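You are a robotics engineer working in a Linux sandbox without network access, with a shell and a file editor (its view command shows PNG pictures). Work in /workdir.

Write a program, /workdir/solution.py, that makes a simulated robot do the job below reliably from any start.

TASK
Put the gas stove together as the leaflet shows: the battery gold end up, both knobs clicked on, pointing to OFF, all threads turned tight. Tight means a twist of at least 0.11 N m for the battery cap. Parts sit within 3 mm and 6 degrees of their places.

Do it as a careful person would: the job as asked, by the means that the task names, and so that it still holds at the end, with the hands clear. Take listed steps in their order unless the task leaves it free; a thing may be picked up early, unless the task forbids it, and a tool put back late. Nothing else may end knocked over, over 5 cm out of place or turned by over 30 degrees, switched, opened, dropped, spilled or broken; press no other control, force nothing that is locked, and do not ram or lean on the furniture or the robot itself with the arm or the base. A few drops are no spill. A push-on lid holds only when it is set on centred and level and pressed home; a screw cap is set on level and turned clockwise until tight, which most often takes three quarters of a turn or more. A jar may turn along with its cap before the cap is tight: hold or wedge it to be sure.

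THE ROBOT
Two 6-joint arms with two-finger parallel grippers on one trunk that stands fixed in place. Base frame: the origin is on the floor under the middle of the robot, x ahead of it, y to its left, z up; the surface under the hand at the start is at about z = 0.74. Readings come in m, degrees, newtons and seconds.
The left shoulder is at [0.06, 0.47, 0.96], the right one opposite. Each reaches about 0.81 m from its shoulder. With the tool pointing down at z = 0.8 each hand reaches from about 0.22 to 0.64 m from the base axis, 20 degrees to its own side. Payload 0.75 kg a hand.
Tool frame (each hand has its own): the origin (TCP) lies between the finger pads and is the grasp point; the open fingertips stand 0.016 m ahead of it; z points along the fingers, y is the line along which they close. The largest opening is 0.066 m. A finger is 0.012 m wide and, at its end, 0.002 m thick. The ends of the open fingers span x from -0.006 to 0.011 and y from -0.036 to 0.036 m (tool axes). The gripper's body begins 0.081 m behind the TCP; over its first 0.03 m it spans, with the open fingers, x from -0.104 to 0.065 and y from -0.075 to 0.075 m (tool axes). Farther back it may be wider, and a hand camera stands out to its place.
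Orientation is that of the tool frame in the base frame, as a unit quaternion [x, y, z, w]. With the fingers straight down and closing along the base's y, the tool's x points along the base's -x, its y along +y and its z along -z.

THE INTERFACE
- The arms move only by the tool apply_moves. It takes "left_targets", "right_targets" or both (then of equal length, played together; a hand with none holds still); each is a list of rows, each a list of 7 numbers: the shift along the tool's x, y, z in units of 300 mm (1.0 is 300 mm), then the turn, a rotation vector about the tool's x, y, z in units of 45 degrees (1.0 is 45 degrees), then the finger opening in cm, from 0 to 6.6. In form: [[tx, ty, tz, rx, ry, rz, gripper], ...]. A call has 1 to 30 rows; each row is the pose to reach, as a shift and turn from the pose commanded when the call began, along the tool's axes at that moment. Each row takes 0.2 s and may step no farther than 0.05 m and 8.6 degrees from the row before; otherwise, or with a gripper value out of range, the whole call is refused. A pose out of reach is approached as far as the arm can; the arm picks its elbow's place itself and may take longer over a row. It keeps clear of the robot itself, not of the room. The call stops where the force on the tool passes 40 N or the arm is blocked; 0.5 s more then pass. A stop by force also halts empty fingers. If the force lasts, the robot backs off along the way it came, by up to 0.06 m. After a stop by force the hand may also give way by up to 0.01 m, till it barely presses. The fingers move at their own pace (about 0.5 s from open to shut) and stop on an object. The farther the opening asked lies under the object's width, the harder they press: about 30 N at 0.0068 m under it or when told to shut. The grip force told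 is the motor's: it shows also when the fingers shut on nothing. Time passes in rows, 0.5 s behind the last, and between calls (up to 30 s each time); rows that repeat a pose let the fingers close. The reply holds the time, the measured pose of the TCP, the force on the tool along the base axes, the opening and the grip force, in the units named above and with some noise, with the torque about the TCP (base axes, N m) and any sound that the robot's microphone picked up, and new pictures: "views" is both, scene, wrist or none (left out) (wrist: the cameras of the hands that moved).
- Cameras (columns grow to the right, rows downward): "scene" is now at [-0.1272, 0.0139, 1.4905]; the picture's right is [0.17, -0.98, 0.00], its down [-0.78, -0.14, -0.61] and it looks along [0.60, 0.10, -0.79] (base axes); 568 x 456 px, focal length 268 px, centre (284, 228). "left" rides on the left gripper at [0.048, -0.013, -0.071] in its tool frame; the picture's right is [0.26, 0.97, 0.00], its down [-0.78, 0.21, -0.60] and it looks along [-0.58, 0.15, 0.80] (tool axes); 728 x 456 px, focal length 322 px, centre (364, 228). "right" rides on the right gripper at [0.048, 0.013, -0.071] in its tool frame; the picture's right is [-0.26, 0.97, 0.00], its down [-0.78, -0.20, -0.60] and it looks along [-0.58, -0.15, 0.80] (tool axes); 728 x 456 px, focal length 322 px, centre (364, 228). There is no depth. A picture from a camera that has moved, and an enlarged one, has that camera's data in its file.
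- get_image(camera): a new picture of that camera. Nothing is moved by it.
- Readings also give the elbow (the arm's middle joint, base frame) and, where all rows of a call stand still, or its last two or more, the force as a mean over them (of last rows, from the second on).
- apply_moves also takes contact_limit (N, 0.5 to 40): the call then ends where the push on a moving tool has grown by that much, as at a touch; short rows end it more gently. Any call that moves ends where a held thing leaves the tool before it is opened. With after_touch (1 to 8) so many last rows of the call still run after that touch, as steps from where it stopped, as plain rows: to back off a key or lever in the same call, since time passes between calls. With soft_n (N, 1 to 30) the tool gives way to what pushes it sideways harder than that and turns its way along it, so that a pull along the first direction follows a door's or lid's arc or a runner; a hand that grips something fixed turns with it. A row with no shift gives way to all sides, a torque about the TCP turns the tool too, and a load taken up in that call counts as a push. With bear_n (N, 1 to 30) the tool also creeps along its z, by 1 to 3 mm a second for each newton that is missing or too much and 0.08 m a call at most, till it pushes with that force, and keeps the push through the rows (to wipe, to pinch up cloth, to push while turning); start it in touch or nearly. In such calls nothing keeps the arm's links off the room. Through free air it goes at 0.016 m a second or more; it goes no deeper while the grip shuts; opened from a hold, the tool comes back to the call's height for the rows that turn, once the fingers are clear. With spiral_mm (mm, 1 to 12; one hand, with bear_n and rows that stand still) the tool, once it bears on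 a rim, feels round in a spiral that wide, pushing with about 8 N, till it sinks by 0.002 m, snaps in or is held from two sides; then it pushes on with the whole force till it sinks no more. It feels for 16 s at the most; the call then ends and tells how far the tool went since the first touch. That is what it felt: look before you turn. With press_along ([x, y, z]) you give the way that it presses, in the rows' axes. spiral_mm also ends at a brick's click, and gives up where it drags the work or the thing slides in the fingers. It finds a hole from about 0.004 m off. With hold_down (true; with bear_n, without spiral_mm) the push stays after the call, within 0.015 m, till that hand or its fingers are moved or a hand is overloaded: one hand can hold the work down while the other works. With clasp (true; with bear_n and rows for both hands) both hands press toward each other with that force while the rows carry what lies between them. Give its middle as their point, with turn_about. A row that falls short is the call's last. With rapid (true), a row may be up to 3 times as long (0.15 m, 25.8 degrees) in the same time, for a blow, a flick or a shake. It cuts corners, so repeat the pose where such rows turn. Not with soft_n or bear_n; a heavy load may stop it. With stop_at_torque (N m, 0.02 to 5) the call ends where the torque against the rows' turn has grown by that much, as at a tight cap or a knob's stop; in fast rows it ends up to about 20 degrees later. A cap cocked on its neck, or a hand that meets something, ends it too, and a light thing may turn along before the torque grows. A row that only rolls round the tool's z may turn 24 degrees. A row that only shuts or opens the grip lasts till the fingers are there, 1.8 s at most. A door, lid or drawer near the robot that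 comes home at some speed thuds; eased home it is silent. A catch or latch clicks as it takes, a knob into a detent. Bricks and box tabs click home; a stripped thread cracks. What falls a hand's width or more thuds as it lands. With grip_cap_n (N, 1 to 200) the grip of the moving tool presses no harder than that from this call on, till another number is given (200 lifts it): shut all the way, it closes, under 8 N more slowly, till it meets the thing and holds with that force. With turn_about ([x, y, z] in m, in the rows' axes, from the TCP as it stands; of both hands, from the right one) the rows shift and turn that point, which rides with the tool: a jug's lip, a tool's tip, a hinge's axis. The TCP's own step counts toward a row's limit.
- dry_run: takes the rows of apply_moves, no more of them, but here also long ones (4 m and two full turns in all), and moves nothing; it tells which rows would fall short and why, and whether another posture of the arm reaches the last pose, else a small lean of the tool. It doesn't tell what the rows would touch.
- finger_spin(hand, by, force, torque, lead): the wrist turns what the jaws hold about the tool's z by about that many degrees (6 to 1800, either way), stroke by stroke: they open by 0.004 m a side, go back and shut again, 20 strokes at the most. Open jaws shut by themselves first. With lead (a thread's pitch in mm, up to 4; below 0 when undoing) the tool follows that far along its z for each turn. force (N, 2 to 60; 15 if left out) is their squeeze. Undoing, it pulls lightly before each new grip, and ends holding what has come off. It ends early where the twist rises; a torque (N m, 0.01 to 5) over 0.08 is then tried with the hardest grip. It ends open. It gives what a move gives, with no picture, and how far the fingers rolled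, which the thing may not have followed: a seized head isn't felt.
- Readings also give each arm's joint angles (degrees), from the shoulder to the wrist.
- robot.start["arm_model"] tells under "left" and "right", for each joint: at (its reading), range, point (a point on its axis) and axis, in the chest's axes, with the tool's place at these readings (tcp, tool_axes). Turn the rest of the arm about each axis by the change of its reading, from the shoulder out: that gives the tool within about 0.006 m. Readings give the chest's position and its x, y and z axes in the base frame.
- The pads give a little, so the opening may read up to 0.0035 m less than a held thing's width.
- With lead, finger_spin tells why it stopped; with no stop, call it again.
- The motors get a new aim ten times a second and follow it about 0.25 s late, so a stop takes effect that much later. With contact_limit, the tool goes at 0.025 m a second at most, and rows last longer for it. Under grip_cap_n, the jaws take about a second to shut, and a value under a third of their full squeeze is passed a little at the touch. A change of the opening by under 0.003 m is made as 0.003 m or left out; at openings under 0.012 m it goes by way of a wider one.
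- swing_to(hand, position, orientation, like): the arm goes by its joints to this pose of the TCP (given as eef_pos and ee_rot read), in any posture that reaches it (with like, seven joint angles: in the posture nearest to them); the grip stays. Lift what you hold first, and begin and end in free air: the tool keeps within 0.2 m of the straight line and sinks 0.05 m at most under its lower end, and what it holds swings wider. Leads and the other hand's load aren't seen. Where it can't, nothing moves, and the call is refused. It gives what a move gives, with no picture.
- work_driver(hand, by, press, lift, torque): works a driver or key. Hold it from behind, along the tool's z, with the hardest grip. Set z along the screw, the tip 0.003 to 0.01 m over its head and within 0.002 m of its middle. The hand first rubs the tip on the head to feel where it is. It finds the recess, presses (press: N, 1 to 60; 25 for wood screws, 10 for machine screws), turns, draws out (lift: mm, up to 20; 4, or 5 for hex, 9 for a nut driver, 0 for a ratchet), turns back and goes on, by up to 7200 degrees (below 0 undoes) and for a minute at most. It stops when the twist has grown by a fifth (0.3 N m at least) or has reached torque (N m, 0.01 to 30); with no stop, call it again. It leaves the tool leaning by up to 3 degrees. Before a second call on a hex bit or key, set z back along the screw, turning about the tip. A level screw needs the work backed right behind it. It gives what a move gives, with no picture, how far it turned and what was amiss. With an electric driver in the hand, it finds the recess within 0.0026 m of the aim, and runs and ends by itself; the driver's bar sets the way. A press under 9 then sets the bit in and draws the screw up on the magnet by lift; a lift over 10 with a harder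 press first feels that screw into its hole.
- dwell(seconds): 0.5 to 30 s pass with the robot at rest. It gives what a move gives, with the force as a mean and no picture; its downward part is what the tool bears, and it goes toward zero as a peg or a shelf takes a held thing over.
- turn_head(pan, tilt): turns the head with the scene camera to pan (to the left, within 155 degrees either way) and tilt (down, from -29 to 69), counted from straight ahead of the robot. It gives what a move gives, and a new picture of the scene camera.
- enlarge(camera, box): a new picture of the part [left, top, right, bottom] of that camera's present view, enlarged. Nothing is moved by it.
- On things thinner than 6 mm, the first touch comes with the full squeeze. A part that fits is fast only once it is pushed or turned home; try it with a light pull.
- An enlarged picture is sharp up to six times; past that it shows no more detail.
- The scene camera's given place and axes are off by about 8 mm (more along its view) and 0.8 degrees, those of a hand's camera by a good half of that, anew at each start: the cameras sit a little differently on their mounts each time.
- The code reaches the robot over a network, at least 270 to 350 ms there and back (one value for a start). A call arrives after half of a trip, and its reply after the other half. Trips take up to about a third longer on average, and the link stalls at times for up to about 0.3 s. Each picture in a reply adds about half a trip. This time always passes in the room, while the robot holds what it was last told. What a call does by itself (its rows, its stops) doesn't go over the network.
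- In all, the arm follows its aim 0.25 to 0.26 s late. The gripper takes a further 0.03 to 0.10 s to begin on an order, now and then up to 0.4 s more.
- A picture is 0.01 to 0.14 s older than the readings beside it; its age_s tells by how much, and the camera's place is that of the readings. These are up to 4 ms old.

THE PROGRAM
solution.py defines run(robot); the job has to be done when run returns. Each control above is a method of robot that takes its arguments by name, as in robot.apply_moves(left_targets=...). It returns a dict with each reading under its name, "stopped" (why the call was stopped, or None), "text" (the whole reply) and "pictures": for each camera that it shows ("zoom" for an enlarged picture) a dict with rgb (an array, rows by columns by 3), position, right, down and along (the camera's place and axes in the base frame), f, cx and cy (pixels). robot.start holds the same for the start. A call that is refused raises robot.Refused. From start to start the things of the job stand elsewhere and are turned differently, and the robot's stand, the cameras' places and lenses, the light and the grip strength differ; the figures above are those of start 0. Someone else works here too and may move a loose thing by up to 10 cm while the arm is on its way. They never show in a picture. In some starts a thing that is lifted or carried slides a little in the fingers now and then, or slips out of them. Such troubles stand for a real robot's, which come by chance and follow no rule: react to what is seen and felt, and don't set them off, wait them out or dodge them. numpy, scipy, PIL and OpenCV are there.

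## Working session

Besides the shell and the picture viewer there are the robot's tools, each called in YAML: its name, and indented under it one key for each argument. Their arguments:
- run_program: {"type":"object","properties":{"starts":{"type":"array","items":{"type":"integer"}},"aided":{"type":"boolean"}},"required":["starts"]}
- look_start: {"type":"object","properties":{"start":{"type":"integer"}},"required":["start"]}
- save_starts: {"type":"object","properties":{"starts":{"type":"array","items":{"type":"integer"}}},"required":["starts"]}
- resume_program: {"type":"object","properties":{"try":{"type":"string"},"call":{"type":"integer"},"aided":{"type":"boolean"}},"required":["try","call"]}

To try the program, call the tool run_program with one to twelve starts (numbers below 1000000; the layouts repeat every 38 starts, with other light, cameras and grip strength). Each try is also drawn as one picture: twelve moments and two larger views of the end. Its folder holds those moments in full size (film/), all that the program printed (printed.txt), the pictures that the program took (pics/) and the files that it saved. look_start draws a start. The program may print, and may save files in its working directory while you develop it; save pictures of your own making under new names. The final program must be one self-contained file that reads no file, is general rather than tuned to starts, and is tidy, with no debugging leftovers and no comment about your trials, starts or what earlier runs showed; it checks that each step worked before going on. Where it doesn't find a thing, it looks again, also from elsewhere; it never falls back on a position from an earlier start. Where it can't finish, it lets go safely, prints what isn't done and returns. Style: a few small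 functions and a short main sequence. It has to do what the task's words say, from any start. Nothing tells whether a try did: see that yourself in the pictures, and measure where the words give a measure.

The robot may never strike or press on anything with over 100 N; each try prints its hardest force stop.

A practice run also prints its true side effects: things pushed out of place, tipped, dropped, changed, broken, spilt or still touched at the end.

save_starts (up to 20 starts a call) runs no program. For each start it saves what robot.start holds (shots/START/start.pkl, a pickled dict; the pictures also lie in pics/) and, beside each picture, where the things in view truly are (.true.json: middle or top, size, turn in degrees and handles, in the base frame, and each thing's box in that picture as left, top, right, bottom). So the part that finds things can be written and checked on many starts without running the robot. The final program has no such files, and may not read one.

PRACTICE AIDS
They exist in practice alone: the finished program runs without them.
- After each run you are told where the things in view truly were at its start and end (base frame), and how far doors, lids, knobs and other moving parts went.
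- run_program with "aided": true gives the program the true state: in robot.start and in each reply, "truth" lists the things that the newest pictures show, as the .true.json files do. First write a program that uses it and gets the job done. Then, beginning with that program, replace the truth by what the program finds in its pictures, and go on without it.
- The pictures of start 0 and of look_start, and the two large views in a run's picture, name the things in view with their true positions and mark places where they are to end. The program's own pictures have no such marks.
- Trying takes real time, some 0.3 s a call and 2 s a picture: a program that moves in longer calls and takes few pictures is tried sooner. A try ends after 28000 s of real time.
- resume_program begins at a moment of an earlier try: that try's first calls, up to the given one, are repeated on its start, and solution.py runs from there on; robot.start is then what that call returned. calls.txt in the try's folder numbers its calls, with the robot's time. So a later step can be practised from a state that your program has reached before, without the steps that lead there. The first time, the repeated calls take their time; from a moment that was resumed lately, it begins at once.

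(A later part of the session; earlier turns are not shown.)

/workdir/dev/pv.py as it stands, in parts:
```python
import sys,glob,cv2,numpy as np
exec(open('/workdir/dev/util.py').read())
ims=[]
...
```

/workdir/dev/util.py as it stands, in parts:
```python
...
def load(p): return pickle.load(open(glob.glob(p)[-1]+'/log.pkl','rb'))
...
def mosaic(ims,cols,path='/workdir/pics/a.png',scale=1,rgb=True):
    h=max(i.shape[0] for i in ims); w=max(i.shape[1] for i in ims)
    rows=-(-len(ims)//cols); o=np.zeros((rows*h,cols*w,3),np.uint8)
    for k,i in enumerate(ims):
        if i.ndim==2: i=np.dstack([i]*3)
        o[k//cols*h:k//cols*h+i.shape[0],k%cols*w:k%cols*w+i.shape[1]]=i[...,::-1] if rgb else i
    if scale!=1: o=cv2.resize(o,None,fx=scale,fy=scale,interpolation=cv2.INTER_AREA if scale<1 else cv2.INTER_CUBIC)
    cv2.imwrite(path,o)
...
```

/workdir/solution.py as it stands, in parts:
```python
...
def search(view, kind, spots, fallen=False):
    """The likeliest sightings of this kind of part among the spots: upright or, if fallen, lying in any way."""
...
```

run_program:
  starts: [228,254,259,233,234,235,236,237,238,239,240,241]

```text
start 228: the program ran to its end; ended at 975 s after 583 calls; force stops 0; side effects: none; picture: runs/039_start228/film.png
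truly, at the start (base frame, m): drip ring middle [0.429, -0.276, 0.748], turned 104.0 degrees; large burner base middle [0.228, -0.258, 0.752], turned 91.0 degrees; large flame ring middle [0.506, -0.423, 0.749], turned -97.0 degrees; large burner cap middle [0.299, -0.307, 0.748], turned 85.0 degrees; pan support middle [0.663, -0.337, 0.772], turned -168.0 degrees; drip ring middle [0.492, 0.488, 0.748], turned -159.0 degrees; small burner base middle [0.252, 0.455, 0.752], turned 163.0 degrees; small flame ring middle [0.306, 0.579, 0.749], turned -170.0 degrees; small burner cap middle [0.352, 0.404, 0.748], turned -57.0 degrees; pan support middle [0.735, 0.396, 0.772], turned -114.0 degrees; igniter battery middle [0.264, 0.379, 0.765], turned 71.0 degrees; stove knob middle [0.291, 0.193, 0.754], turned -68.0 degrees; stove knob middle [0.256, 0.079, 0.754], turned 26.0 degrees; battery cap middle [0.253, -0.047, 0.752], turned 34.0 degrees; gas stove middle [0.465, 0.089, 0.785], turned -90.0 degrees
truly, at the end (base frame, m): drip ring middle [0.489, -0.036, 0.818], turned 139.0 degrees; large burner base middle [0.491, 0.235, 0.826], turned 63.0 degrees; large flame ring middle [0.491, 0.234, 0.84], turned -119.0 degrees; large burner cap middle [0.49, 0.234, 0.85], turned 80.0 degrees; pan support middle [0.491, -0.034, 0.835], turned 180.0 degrees; drip ring middle [0.489, 0.236, 0.818], turned -178.0 degrees; small burner base middle [0.491, -0.035, 0.826], turned 13.0 degrees; small flame ring middle [0.491, -0.034, 0.84], turned 55.0 degrees; small burner cap middle [0.491, -0.033, 0.85], turned -35.0 degrees; pan support middle [0.49, 0.235, 0.835], turned -180.0 degrees; stove knob middle [0.365, 0.161, 0.824], turned -90.0 degrees; stove knob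 middle [0.365, 0.039, 0.824], turned -90.0 degrees; battery cap middle [0.535, 0.1, 0.822], turned 126.0 degrees
The stove is put together.

start 254: the program ran to its end; ended at 1065 s after 638 calls; force stops 0; side effects: none; picture: runs/039_start254/film.png
truly, at the start (base frame, m): drip ring middle [0.426, -0.301, 0.748], turned -92.0 degrees; large burner base middle [0.262, -0.212, 0.752], turned 50.0 degrees; large flame ring middle [0.277, -0.322, 0.749], turned -24.0 degrees; large burner cap middle [0.282, -0.1, 0.748], turned -95.0 degrees; pan support middle [0.703, -0.329, 0.772], turned 24.0 degrees; drip ring middle [0.418, 0.509, 0.748], turned -166.0 degrees; small burner base middle [0.296, 0.393, 0.752], turned -81.0 degrees; small flame ring middle [0.259, 0.587, 0.749], turned -133.0 degrees; small burner cap middle [0.29, 0.118, 0.748], turned -1.0 degrees; pan support middle [0.647, 0.506, 0.772], turned -60.0 degrees; igniter battery middle [0.294, 0.234, 0.765], turned 71.0 degrees; stove knob middle [0.256, 0.044, 0.754], turned 48.0 degrees; stove knob middle [0.269, 0.296, 0.754], turned -124.0 degrees; battery cap middle [0.276, -0.031, 0.752], turned -24.0 degrees; gas stove middle [0.465, 0.089, 0.785], turned -90.0 degrees
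truly, at the end (base frame, m): drip ring middle [0.491, -0.034, 0.818], turned -38.0 degrees; large burner base middle [0.491, 0.235, 0.826], turned 65.0 degrees; large flame ring middle [0.492, 0.235, 0.84], turned 43.0 degrees; large burner cap middle [0.492, 0.234, 0.85], turned -100.0 degrees; pan support middle [0.489, -0.035, 0.835], turned 90.0 degrees; drip ring middle [0.491, 0.235, 0.818], turned 174.0 degrees; small burner base middle [0.489, -0.035, 0.826], turned -52.0 degrees; small flame ring middle [0.489, -0.035, 0.84], turned 89.0 degrees; small burner cap middle [0.489, -0.035, 0.85], turned 21.0 degrees; pan support middle [0.49, 0.233, 0.835], turned -90.0 degrees; stove knob middle [0.365, 0.039, 0.824], turned -91.0 degrees; stove knob middle [0.365, 0.161, 0.824], turned -90.0 degrees; battery cap middle [0.535, 0.1, 0.822], turned -41.0 degrees
large base: the fingers did not close on it
large base: stopped in row 10 (left hand): the held thing left the tool; the commanded pose is now the measured one
The stove is put together.

start 259: the program ran to its end; ended at 1023 s after 592 calls; force stops 0; side effects: none; picture: runs/039_start259/film.png
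truly, at the start (base frame, m): drip ring middle [0.525, -0.285, 0.748], turned 0.0 degrees; large burner base middle [0.243, -0.215, 0.752], turned -158.0 degrees; large flame ring middle [0.266, -0.321, 0.749], turned -106.0 degrees; large burner cap middle [0.278, -0.098, 0.748], turned -108.0 degrees; pan support middle [0.725, -0.352, 0.772], turned -106.0 degrees; drip ring middle [0.422, 0.445, 0.748], turned -101.0 degrees; small burner base middle [0.321, 0.62, 0.752], turned -111.0 degrees; small flame ring middle [0.272, 0.49, 0.749], turned -57.0 degrees; small burner cap middle [0.226, 0.351, 0.748], turned 145.0 degrees; pan support middle [0.659, 0.566, 0.772], turned 168.0 degrees; igniter battery middle [0.265, 0.231, 0.765], turned 104.0 degrees; stove knob middle [0.29, 0.059, 0.754], turned -32.0 degrees; stove knob middle [0.25, 0.165, 0.754], turned 8.0 degrees; battery cap middle [0.266, -0.004, 0.752], turned -81.0 degrees; gas stove middle [0.465, 0.089, 0.785], turned -90.0 degrees
truly, at the end (base frame, m): drip ring middle [0.491, -0.035, 0.818], turned 77.0 degrees; large burner base middle [0.491, 0.234, 0.826], turned 109.0 degrees; large flame ring middle [0.491, 0.234, 0.84], turned -127.0 degrees; large burner cap middle [0.49, 0.234, 0.85], turned -112.0 degrees; pan support middle [0.489, -0.037, 0.835], turned -90.0 degrees; drip ring middle [0.49, 0.235, 0.818], turned -65.0 degrees; small burner base middle [0.49, -0.036, 0.826], turned 115.0 degrees; small flame ring middle [0.49, -0.035, 0.84], turned 164.0 degrees; small burner cap middle [0.491, -0.034, 0.85], turned -140.0 degrees; pan support middle [0.49, 0.234, 0.835], turned 90.0 degrees; stove knob middle [0.365, 0.039, 0.824], turned -90.0 degrees; stove knob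 middle [0.365, 0.161, 0.824], turned -89.0 degrees; battery cap middle [0.535, 0.1, 0.822], turned -122.0 degrees
The stove is put together.

start 233: the program ran to its end; ended at 1009 s after 600 calls; force stops 0; side effects: none; picture: runs/039_start233/film.png
truly, at the start (base frame, m): drip ring middle [0.414, -0.3, 0.748], turned -80.0 degrees; large burner base middle [0.262, -0.206, 0.752], turned 126.0 degrees; large flame ring middle [0.38, -0.461, 0.749], turned 47.0 degrees; large burner cap middle [0.283, -0.119, 0.748], turned -176.0 degrees; pan support middle [0.63, -0.363, 0.772], turned -159.0 degrees; drip ring middle [0.562, 0.563, 0.748], turned -119.0 degrees; small burner base middle [0.306, 0.399, 0.752], turned -152.0 degrees; small flame ring middle [0.607, 0.428, 0.749], turned 177.0 degrees; small burner cap middle [0.241, 0.224, 0.748], turned -78.0 degrees; pan support middle [0.755, 0.437, 0.772], turned -179.0 degrees; igniter battery middle [0.262, 0.482, 0.765], turned -161.0 degrees; stove knob middle [0.262, 0.073, 0.754], turned -61.0 degrees; stove knob middle [0.286, 0.136, 0.754], turned -119.0 degrees; battery cap middle [0.245, -0.054, 0.752], turned -94.0 degrees; gas stove middle [0.465, 0.089, 0.785], turned -90.0 degrees; stove leaflet middle [0.752, -0.007, 0.873], turned -98.0 degrees
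truly, at the end (base frame, m): drip ring middle [0.49, -0.034, 0.818], turned -31.0 degrees; large burner base middle [0.49, 0.235, 0.826], turned 153.0 degrees; large flame ring middle [0.49, 0.236, 0.84], turned 15.0 degrees; large burner cap middle [0.491, 0.236, 0.85], turned -180.0 degrees; pan support middle [0.491, -0.036, 0.835], turned -90.0 degrees; drip ring middle [0.491, 0.235, 0.818], turned -175.0 degrees; small burner base middle [0.491, -0.035, 0.826], turned -124.0 degrees; small flame ring middle [0.492, -0.035, 0.84], turned 164.0 degrees; small burner cap middle [0.492, -0.035, 0.85], turned -15.0 degrees; pan support middle [0.492, 0.234, 0.835], turned -90.0 degrees; stove knob middle [0.365, 0.039, 0.824], turned -90.0 degrees; stove knob middle [0.365, 0.161, 0.824], turned -89.0 degrees; battery cap middle [0.535, 0.1, 0.822], turned 23.0 degrees
small base: it is no longer as it was seen
The stove is put together.

start 234: the program ran to its end; ended at 1265 s after 751 calls; force stops 0; side effects: none; picture: runs/039_start234/film.png
truly, at the start (base frame, m): drip ring middle [0.485, -0.479, 0.748], turned -79.0 degrees; large burner base middle [0.375, -0.332, 0.752], turned 83.0 degrees; large flame ring middle [0.341, -0.51, 0.749], turned 176.0 degrees; large burner cap middle [0.468, -0.314, 0.748], turned 96.0 degrees; pan support middle [0.723, -0.428, 0.772], turned 4.0 degrees; drip ring middle [0.46, 0.479, 0.748], turned 1.0 degrees; small burner base middle [0.593, 0.31, 0.752], turned -10.0 degrees; small flame ring middle [0.602, 0.502, 0.749], turned 160.0 degrees; small burner cap middle [0.396, 0.344, 0.748], turned 179.0 degrees; pan support middle [0.771, 0.444, 0.772], turned -81.0 degrees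; igniter battery middle [0.389, 0.154, 0.765], turned -57.0 degrees; stove knob middle [0.371, 0.01, 0.754], turned 176.0 degrees; stove knob middle [0.325, -0.083, 0.754], turned 159.0 degrees; battery cap middle [0.378, -0.217, 0.752], turned 94.0 degrees; gas stove middle [0.565, -0.011, 0.785], turned -90.0 degrees
truly, at the end (base frame, m): drip ring middle [0.589, -0.134, 0.818], turned -12.0 degrees; large burner base middle [0.59, 0.135, 0.826], turned 64.0 degrees; large flame ring middle [0.59, 0.135, 0.84], turned -33.0 degrees; large burner cap middle [0.59, 0.134, 0.85], turned 98.0 degrees; pan support middle [0.59, -0.134, 0.835], turned 90.0 degrees; drip ring middle [0.589, 0.135, 0.818], turned -78.0 degrees; small burner base middle [0.59, -0.135, 0.826], turned -33.0 degrees; small flame ring middle [0.59, -0.135, 0.84], turned 92.0 degrees; small burner cap middle [0.589, -0.135, 0.85], turned 131.0 degrees; pan support middle [0.589, 0.133, 0.835], turned -90.0 degrees; stove knob middle [0.465, 0.061, 0.824], turned -91.0 degrees; stove knob middle [0.465, -0.061, 0.824], turned -90.0 degrees; battery cap middle [0.635, 0.0, 0.822], turned 154.0 degrees
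small base: stopped in row 6 (right hand): the held thing left the tool; the commanded pose is now the measured one
The stove is put together.

start 235: the program ran to its end; ended at 1001 s after 565 calls; force stops 0; side effects: none; picture: runs/039_start235/film.png
truly, at the start (base frame, m): drip ring middle [0.407, -0.343, 0.748], turned -93.0 degrees; large burner base middle [0.272, -0.245, 0.752], turned -90.0 degrees; large flame ring middle [0.28, -0.331, 0.749], turned 97.0 degrees; large burner cap middle [0.274, -0.148, 0.748], turned 69.0 degrees; pan support middle [0.612, -0.391, 0.772], turned -155.0 degrees; drip ring middle [0.46, 0.472, 0.748], turned -74.0 degrees; small burner base middle [0.244, 0.323, 0.752], turned 58.0 degrees; small flame ring middle [0.274, 0.41, 0.749], turned 51.0 degrees; small burner cap middle [0.264, 0.205, 0.748], turned -80.0 degrees; pan support middle [0.684, 0.478, 0.772], turned -61.0 degrees; igniter battery middle [0.23, 0.072, 0.765], turned -95.0 degrees; stove knob middle [0.261, -0.009, 0.754], turned 94.0 degrees; stove knob middle [0.282, 0.138, 0.754], turned -7.0 degrees; battery cap middle [0.278, -0.065, 0.752], turned -90.0 degrees; gas stove middle [0.465, 0.039, 0.785], turned -90.0 degrees
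truly, at the end (base frame, m): drip ring middle [0.49, -0.086, 0.818], turned -37.0 degrees; large burner base middle [0.491, 0.185, 0.826], turned -118.0 degrees; large flame ring middle [0.49, 0.186, 0.84], turned -159.0 degrees; large burner cap middle [0.49, 0.185, 0.85], turned 121.0 degrees; pan support middle [0.491, -0.084, 0.835], turned -90.0 degrees; drip ring middle [0.49, 0.186, 0.818], turned -94.0 degrees; small burner base middle [0.49, -0.084, 0.826], turned 122.0 degrees; small flame ring middle [0.49, -0.085, 0.84], turned 93.0 degrees; small burner cap middle [0.49, -0.085, 0.85], turned -127.0 degrees; pan support middle [0.488, 0.185, 0.835], turned -90.0 degrees; stove knob middle [0.365, -0.011, 0.824], turned -89.0 degrees; stove knob middle [0.365, 0.111, 0.824], turned -90.0 degrees; battery cap middle [0.535, 0.05, 0.822], turned -93.0 degrees
small flame ring: it is no longer as it was seen
The stove is put together.

start 236: the program ran to its end; ended at 1016 s after 647 calls; force stops 0; side effects: none; picture: runs/039_start236/film.png
truly, at the start (base frame, m): drip ring middle [0.372, -0.476, 0.748], turned -104.0 degrees; large burner base middle [0.27, -0.177, 0.752], turned -103.0 degrees; large flame ring middle [0.305, -0.314, 0.749], turned 173.0 degrees; large burner cap middle [0.266, -0.064, 0.748], turned 91.0 degrees; pan support middle [0.668, -0.391, 0.772], turned -5.0 degrees; drip ring middle [0.496, 0.504, 0.748], turned 155.0 degrees; small burner base middle [0.374, 0.358, 0.752], turned 19.0 degrees; small flame ring middle [0.264, 0.454, 0.749], turned 172.0 degrees; small burner cap middle [0.246, 0.113, 0.748], turned -141.0 degrees; pan support middle [0.765, 0.39, 0.772], turned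 -131.0 degrees; igniter battery middle [0.258, 0.177, 0.765], turned -94.0 degrees; stove knob middle [0.218, 0.023, 0.754], turned -95.0 degrees; stove knob middle [0.286, 0.034, 0.754], turned 84.0 degrees; battery cap middle [0.497, -0.34, 0.752], turned -151.0 degrees; gas stove middle [0.465, 0.039, 0.785], turned -90.0 degrees
truly, at the end (base frame, m): drip ring middle [0.49, -0.086, 0.818], turned -32.0 degrees; large burner base middle [0.49, 0.184, 0.826], turned -68.0 degrees; large flame ring middle [0.49, 0.184, 0.84], turned -82.0 degrees; large burner cap middle [0.49, 0.185, 0.85], turned 82.0 degrees; pan support middle [0.492, -0.084, 0.835], turned 0.0 degrees; drip ring middle [0.491, 0.186, 0.818], turned 131.0 degrees; small burner base middle [0.49, -0.084, 0.826], turned 45.0 degrees; small flame ring middle [0.49, -0.085, 0.84], turned -146.0 degrees; small burner cap middle [0.49, -0.085, 0.85], turned 144.0 degrees; pan support middle [0.49, 0.186, 0.835], turned 180.0 degrees; stove knob middle [0.365, -0.011, 0.824], turned -91.0 degrees; stove knob middle [0.365, 0.111, 0.824], turned -91.0 degrees; battery cap middle [0.535, 0.05, 0.822], turned -76.0 degrees
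The stove is put together.

start 237: the program ran to its end; ended at 1673 s after 903 calls; force stops 0; side effects: none; picture: runs/039_start237/film.png
truly, at the start (base frame, m): drip ring middle [0.522, -0.378, 0.748], turned -90.0 degrees; large burner base middle [0.542, -0.52, 0.752], turned 96.0 degrees; large flame ring middle [0.369, -0.298, 0.749], turned -144.0 degrees; large burner cap middle [0.38, -0.205, 0.748], turned -85.0 degrees; pan support middle [0.725, -0.444, 0.772], turned 29.0 degrees; drip ring middle [0.526, 0.481, 0.748], turned -112.0 degrees; small burner base middle [0.452, 0.323, 0.752], turned 39.0 degrees; small flame ring middle [0.378, 0.434, 0.749], turned -90.0 degrees; small burner cap middle [0.368, 0.278, 0.748], turned 44.0 degrees; pan support middle [0.731, 0.39, 0.772], turned 167.0 degrees; igniter battery middle [0.389, 0.094, 0.765], turned -40.0 degrees; stove knob middle [0.369, -0.038, 0.754], turned 12.0 degrees; stove knob middle [0.376, 0.029, 0.754], turned 118.0 degrees; battery cap middle [0.364, -0.142, 0.752], turned 83.0 degrees; gas stove middle [0.565, -0.011, 0.785], turned -90.0 degrees
truly, at the end (base frame, m): drip ring middle [0.59, -0.136, 0.818], turned -37.0 degrees; large burner base middle [0.589, 0.135, 0.826], turned -177.0 degrees; large flame ring middle [0.588, 0.135, 0.84], turned -88.0 degrees; large burner cap middle [0.589, 0.135, 0.85], turned -30.0 degrees; pan support middle [0.589, -0.133, 0.835], turned 90.0 degrees; drip ring middle [0.591, 0.135, 0.818], turned -175.0 degrees; small burner base middle [0.591, -0.135, 0.826], turned 25.0 degrees; small flame ring middle [0.592, -0.135, 0.84], turned -148.0 degrees; small burner cap middle [0.592, -0.134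, 0.85], turned 11.0 degrees; pan support middle [0.59, 0.137, 0.835], turned 90.0 degrees; stove knob middle [0.465, -0.061, 0.824], turned -89.0 degrees; stove knob middle [0.465, 0.061, 0.824], turned -90.0 degrees; battery cap middle [0.635, 0.0, 0.822], turned 58.0 degrees
battery: it is no longer as it was seen
large base: stopped in row 7 (right hand): the held thing left the tool; the commanded pose is now the measured one
small flame ring: stopped in row 5 (right hand): the held thing left the tool; the commanded pose is now the measured one
small flame ring: it is no longer as it was seen
pan support: stopped in row 5 (right hand): the held thing left the tool; the commanded pose is now the measured one
knob: it is no longer as it was seen
The stove is put together.

start 238: the program ran to its end; ended at 1161 s after 677 calls; force stops 0; side effects: none; picture: runs/039_start238/film.png
truly, at the start (base frame, m): drip ring middle [0.439, -0.386, 0.748], turned -79.0 degrees; large burner base middle [0.273, -0.265, 0.752], turned 69.0 degrees; large flame ring middle [0.447, -0.527, 0.749], turned 18.0 degrees; large burner cap middle [0.291, -0.433, 0.748], turned -57.0 degrees; pan support middle [0.639, -0.422, 0.772], turned -104.0 degrees; drip ring middle [0.351, 0.385, 0.748], turned -2.0 degrees; small burner base middle [0.38, 0.503, 0.752], turned -112.0 degrees; small flame ring middle [0.285, 0.51, 0.749], turned 3.0 degrees; small burner cap middle [0.253, 0.231, 0.748], turned 134.0 degrees; pan support middle [0.618, 0.401, 0.772], turned 98.0 degrees; igniter battery middle [0.24, 0.099, 0.765], turned 12.0 degrees; stove knob middle [0.265, -0.023, 0.754], turned 58.0 degrees; stove knob middle [0.24, 0.042, 0.754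], turned 13.0 degrees; battery cap middle [0.292, -0.092, 0.752], turned -96.0 degrees; gas stove middle [0.465, -0.011, 0.785], turned -90.0 degrees
truly, at the end (base frame, m): drip ring middle [0.489, -0.136, 0.818], turned -39.0 degrees; large burner base middle [0.49, 0.135, 0.826], turned 161.0 degrees; large flame ring middle [0.491, 0.135, 0.84], turned 100.0 degrees; large burner cap middle [0.491, 0.136, 0.85], turned 105.0 degrees; pan support middle [0.49, -0.136, 0.835], turned -91.0 degrees; drip ring middle [0.491, 0.134, 0.818], turned -24.0 degrees; small burner base middle [0.49, -0.135, 0.826], turned 126.0 degrees; small flame ring middle [0.491, -0.134, 0.84], turned 9.0 degrees; small burner cap middle [0.491, -0.134, 0.85], turned 170.0 degrees; pan support middle [0.491, 0.134, 0.835], turned 90.0 degrees; stove knob middle [0.365, -0.061, 0.824], turned -90.0 degrees; stove knob middle [0.365, 0.061, 0.824], turned -89.0 degrees; battery cap middle [0.535, 0.0, 0.822], turned -64.0 degrees
battery: it is no longer as it was seen
The stove is put together.

start 239: the program ran to its end; ended at 1041 s after 574 calls; force stops 0; side effects: none; picture: runs/039_start239/film.png
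truly, at the start (base frame, m): drip ring middle [0.427, -0.372, 0.748], turned -71.0 degrees; large burner base middle [0.262, -0.246, 0.752], turned -170.0 degrees; large flame ring middle [0.267, -0.343, 0.749], turned -60.0 degrees; large burner cap middle [0.241, -0.167, 0.748], turned -95.0 degrees; pan support middle [0.669, -0.385, 0.772], turned -135.0 degrees; drip ring middle [0.479, 0.482, 0.748], turned -30.0 degrees; small burner base middle [0.293, 0.4, 0.752], turned -65.0 degrees; small flame ring middle [0.283, 0.532, 0.749], turned -65.0 degrees; small burner cap middle [0.244, 0.149, 0.748], turned 0.0 degrees; pan support middle [0.718, 0.531, 0.772], turned 162.0 degrees; igniter battery middle [0.353, 0.355, 0.765], turned -92.0 degrees; stove knob middle [0.262, -0.014, 0.754], turned -48.0 degrees; stove knob middle [0.266, 0.072, 0.754], turned 89.0 degrees; battery cap middle [0.256, -0.094, 0.752], turned -132.0 degrees; gas stove middle [0.465, 0.039, 0.785], turned -90.0 degrees
truly, at the end (base frame, m): drip ring middle [0.491, -0.084, 0.818], turned -15.0 degrees; large burner base middle [0.491, 0.185, 0.826], turned -154.0 degrees; large flame ring middle [0.491, 0.184, 0.84], turned -105.0 degrees; large burner cap middle [0.491, 0.185, 0.85], turned 178.0 degrees; pan support middle [0.491, -0.085, 0.835], turned -90.0 degrees; drip ring middle [0.491, 0.184, 0.818], turned -61.0 degrees; small burner base middle [0.49, -0.084, 0.826], turned -26.0 degrees; small flame ring middle [0.489, -0.085, 0.84], turned 153.0 degrees; small burner cap middle [0.489, -0.084, 0.85], turned -61.0 degrees; pan support middle [0.49, 0.185, 0.835], turned 90.0 degrees; stove knob middle [0.365, -0.011, 0.824], turned -89.0 degrees; stove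 knob middle [0.365, 0.111, 0.824], turned -90.0 degrees; battery cap middle [0.535, 0.05, 0.822], turned -121.0 degrees
drip ring: the fingers did not close on it
The stove is put together.

start 240: the program ran to its end; ended at 1250 s after 704 calls; force stops 0; side effects: none; picture: runs/039_start240/film.png
truly, at the start (base frame, m): drip ring middle [0.456, -0.485, 0.748], turned 10.0 degrees; large burner base middle [0.334, -0.321, 0.752], turned -172.0 degrees; large flame ring middle [0.314, -0.412, 0.749], turned 91.0 degrees; large burner cap middle [0.337, -0.208, 0.748], turned 76.0 degrees; pan support middle [0.659, -0.421, 0.772], turned -102.0 degrees; drip ring middle [0.425, 0.497, 0.748], turned -172.0 degrees; small burner base middle [0.374, 0.306, 0.752], turned -141.0 degrees; small flame ring middle [0.282, 0.417, 0.749], turned -90.0 degrees; small burner cap middle [0.302, 0.177, 0.748], turned -7.0 degrees; pan support middle [0.747, 0.409, 0.772], turned 65.0 degrees; igniter battery middle [0.317, 0.105, 0.765], turned 126.0 degrees; stove knob middle [0.295, -0.038, 0.754], turned 149.0 degrees; stove knob middle [0.335, 0.029, 0.754], turned -104.0 degrees; battery cap middle [0.323, -0.105, 0.752], turned -115.0 degrees; gas stove middle [0.515, -0.011, 0.785], turned -90.0 degrees
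truly, at the end (base frame, m): drip ring middle [0.54, -0.134, 0.818], turned 63.0 degrees; large burner base middle [0.539, 0.135, 0.826], turned -158.0 degrees; large flame ring middle [0.539, 0.135, 0.84], turned -179.0 degrees; large burner cap middle [0.538, 0.135, 0.85], turned 29.0 degrees; pan support middle [0.541, -0.135, 0.835], turned -89.0 degrees; drip ring middle [0.541, 0.135, 0.818], turned 120.0 degrees; small burner base middle [0.539, -0.135, 0.826], turned -151.0 degrees; small flame ring middle [0.54, -0.135, 0.84], turned 122.0 degrees; small burner cap middle [0.539, -0.135, 0.85], turned -9.0 degrees; pan support middle [0.542, 0.134, 0.835], turned 0.0 degrees; stove knob middle [0.415, -0.061, 0.824], turned -90.0 degrees; stove knob middle [0.415, 0.061, 0.824], turned -91.0 degrees; battery cap middle [0.585, 0.0, 0.822], turned -130.0 degrees
battery: it is no longer as it was seen
large burner cap: stopped in row 8 (left hand): the held thing left the tool; the commanded pose is now the measured one
The stove is put together.

start 241: the program ran to its end; ended at 1082 s after 665 calls; force stops 0; side effects: none; picture: runs/039_start241/film.png
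truly, at the start (base frame, m): drip ring middle [0.468, -0.373, 0.748], turned -82.0 degrees; large burner base middle [0.463, -0.516, 0.752], turned -58.0 degrees; large flame ring middle [0.319, -0.367, 0.749], turned 167.0 degrees; large burner cap middle [0.299, -0.196, 0.748], turned -36.0 degrees; pan support middle [0.724, -0.415, 0.772], turned -96.0 degrees; drip ring middle [0.456, 0.369, 0.748], turned -157.0 degrees; small burner base middle [0.325, 0.313, 0.752], turned 67.0 degrees; small flame ring middle [0.624, 0.32, 0.749], turned -36.0 degrees; small burner cap middle [0.333, 0.175, 0.748], turned 152.0 degrees; pan support middle [0.782, 0.31, 0.772], turned -170.0 degrees; igniter battery middle [0.333, 0.117, 0.765], turned 174.0 degrees; stove knob middle [0.311, -0.048, 0.754], turned 156.0 degrees; stove knob middle [0.336, 0.028, 0.754], turned 15.0 degrees; battery cap middle [0.293, -0.121, 0.752], turned -83.0 degrees; gas stove middle [0.515, -0.011, 0.785], turned -90.0 degrees
truly, at the end (base frame, m): drip ring middle [0.539, -0.136, 0.818], turned -57.0 degrees; large burner base middle [0.54, 0.135, 0.826], turned 18.0 degrees; large flame ring middle [0.539, 0.135, 0.84], turned -110.0 degrees; large burner cap middle [0.539, 0.134, 0.85], turned 14.0 degrees; pan support middle [0.541, -0.134, 0.835], turned -90.0 degrees; drip ring middle [0.54, 0.135, 0.818], turned -179.0 degrees; small burner base middle [0.539, -0.136, 0.826], turned 84.0 degrees; small flame ring middle [0.539, -0.136, 0.84], turned -74.0 degrees; small burner cap middle [0.538, -0.136, 0.85], turned 165.0 degrees; pan support middle [0.539, 0.134, 0.835], turned -180.0 degrees; stove knob middle [0.415, -0.061, 0.824], turned -90.0 degrees; stove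 knob middle [0.415, 0.061, 0.824], turned -90.0 degrees; battery cap middle [0.585, 0.0, 0.822], turned -73.0 degrees
The stove is put together.
```

```bash
cd /workdir && md5sum solution.py runs/039_start228/solution.py && cat > dev/ends.py <<'EOF'
import glob,json,cv2,numpy as np,re
exec(open('/workdir/dev/util.py').read())
bat=[];end=[]
for d in sorted(glob.glob('/workdir/runs/039_*')):
    close=[f for f in sorted(glob.glob(d+'/pics/*_zoom.json'),key=lambda f:int(re.search(r'(\d+)_zoom',f)[1])) if (lambda j:j.get('f',j.get('focal',0)))(json.load(open(f)))>1200]
    def tile(f,c,s):
        im=cv2.imread(f[:-4]+'png'); h,w=im.shape[:2]; im=cv2.resize(im[h//2-c:h//2+c,w//2-c:w//2+c],(s,s),interpolation=cv2.INTER_AREA)
        im=(255*(im/255.)**.75).astype('u1'); cv2.putText(im,d[-3:],(3,16),0,.5,(0,255,255),1); return im
    end+=[tile(close[0],80,140),tile(close[-1],100,140),tile(close[-3],220,140)]
mosaic(end,9,rgb=False)
EOF
python dev/ends.py; grep -n -i -E "start [0-9]|trial|earlier run|debug|truth|pickle" solution.py
```

```text
bc8fafadc99034a5c66e8979fca17795  solution.py
bc8fafadc99034a5c66e8979fca17795  runs/039_start228/solution.py
```

View /workdir/pics/a.png

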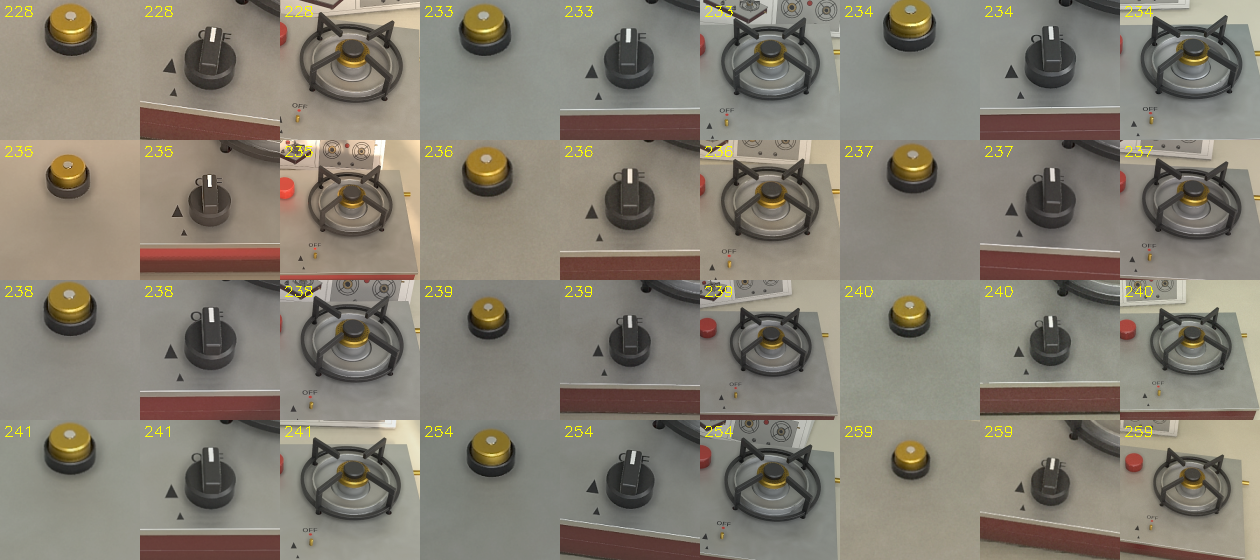

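View /workdir/runs/039_start237/film.png

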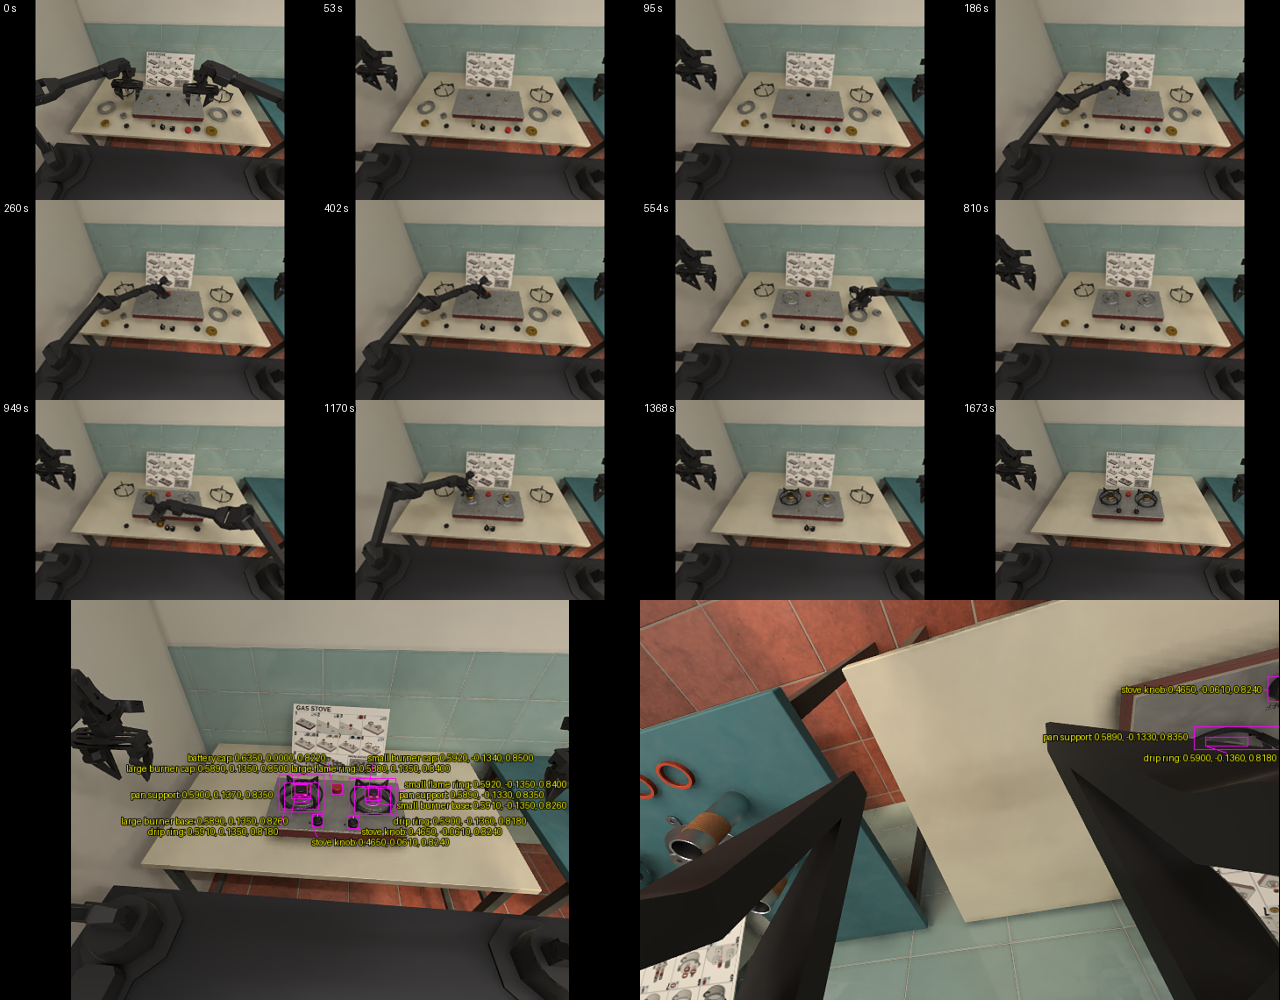

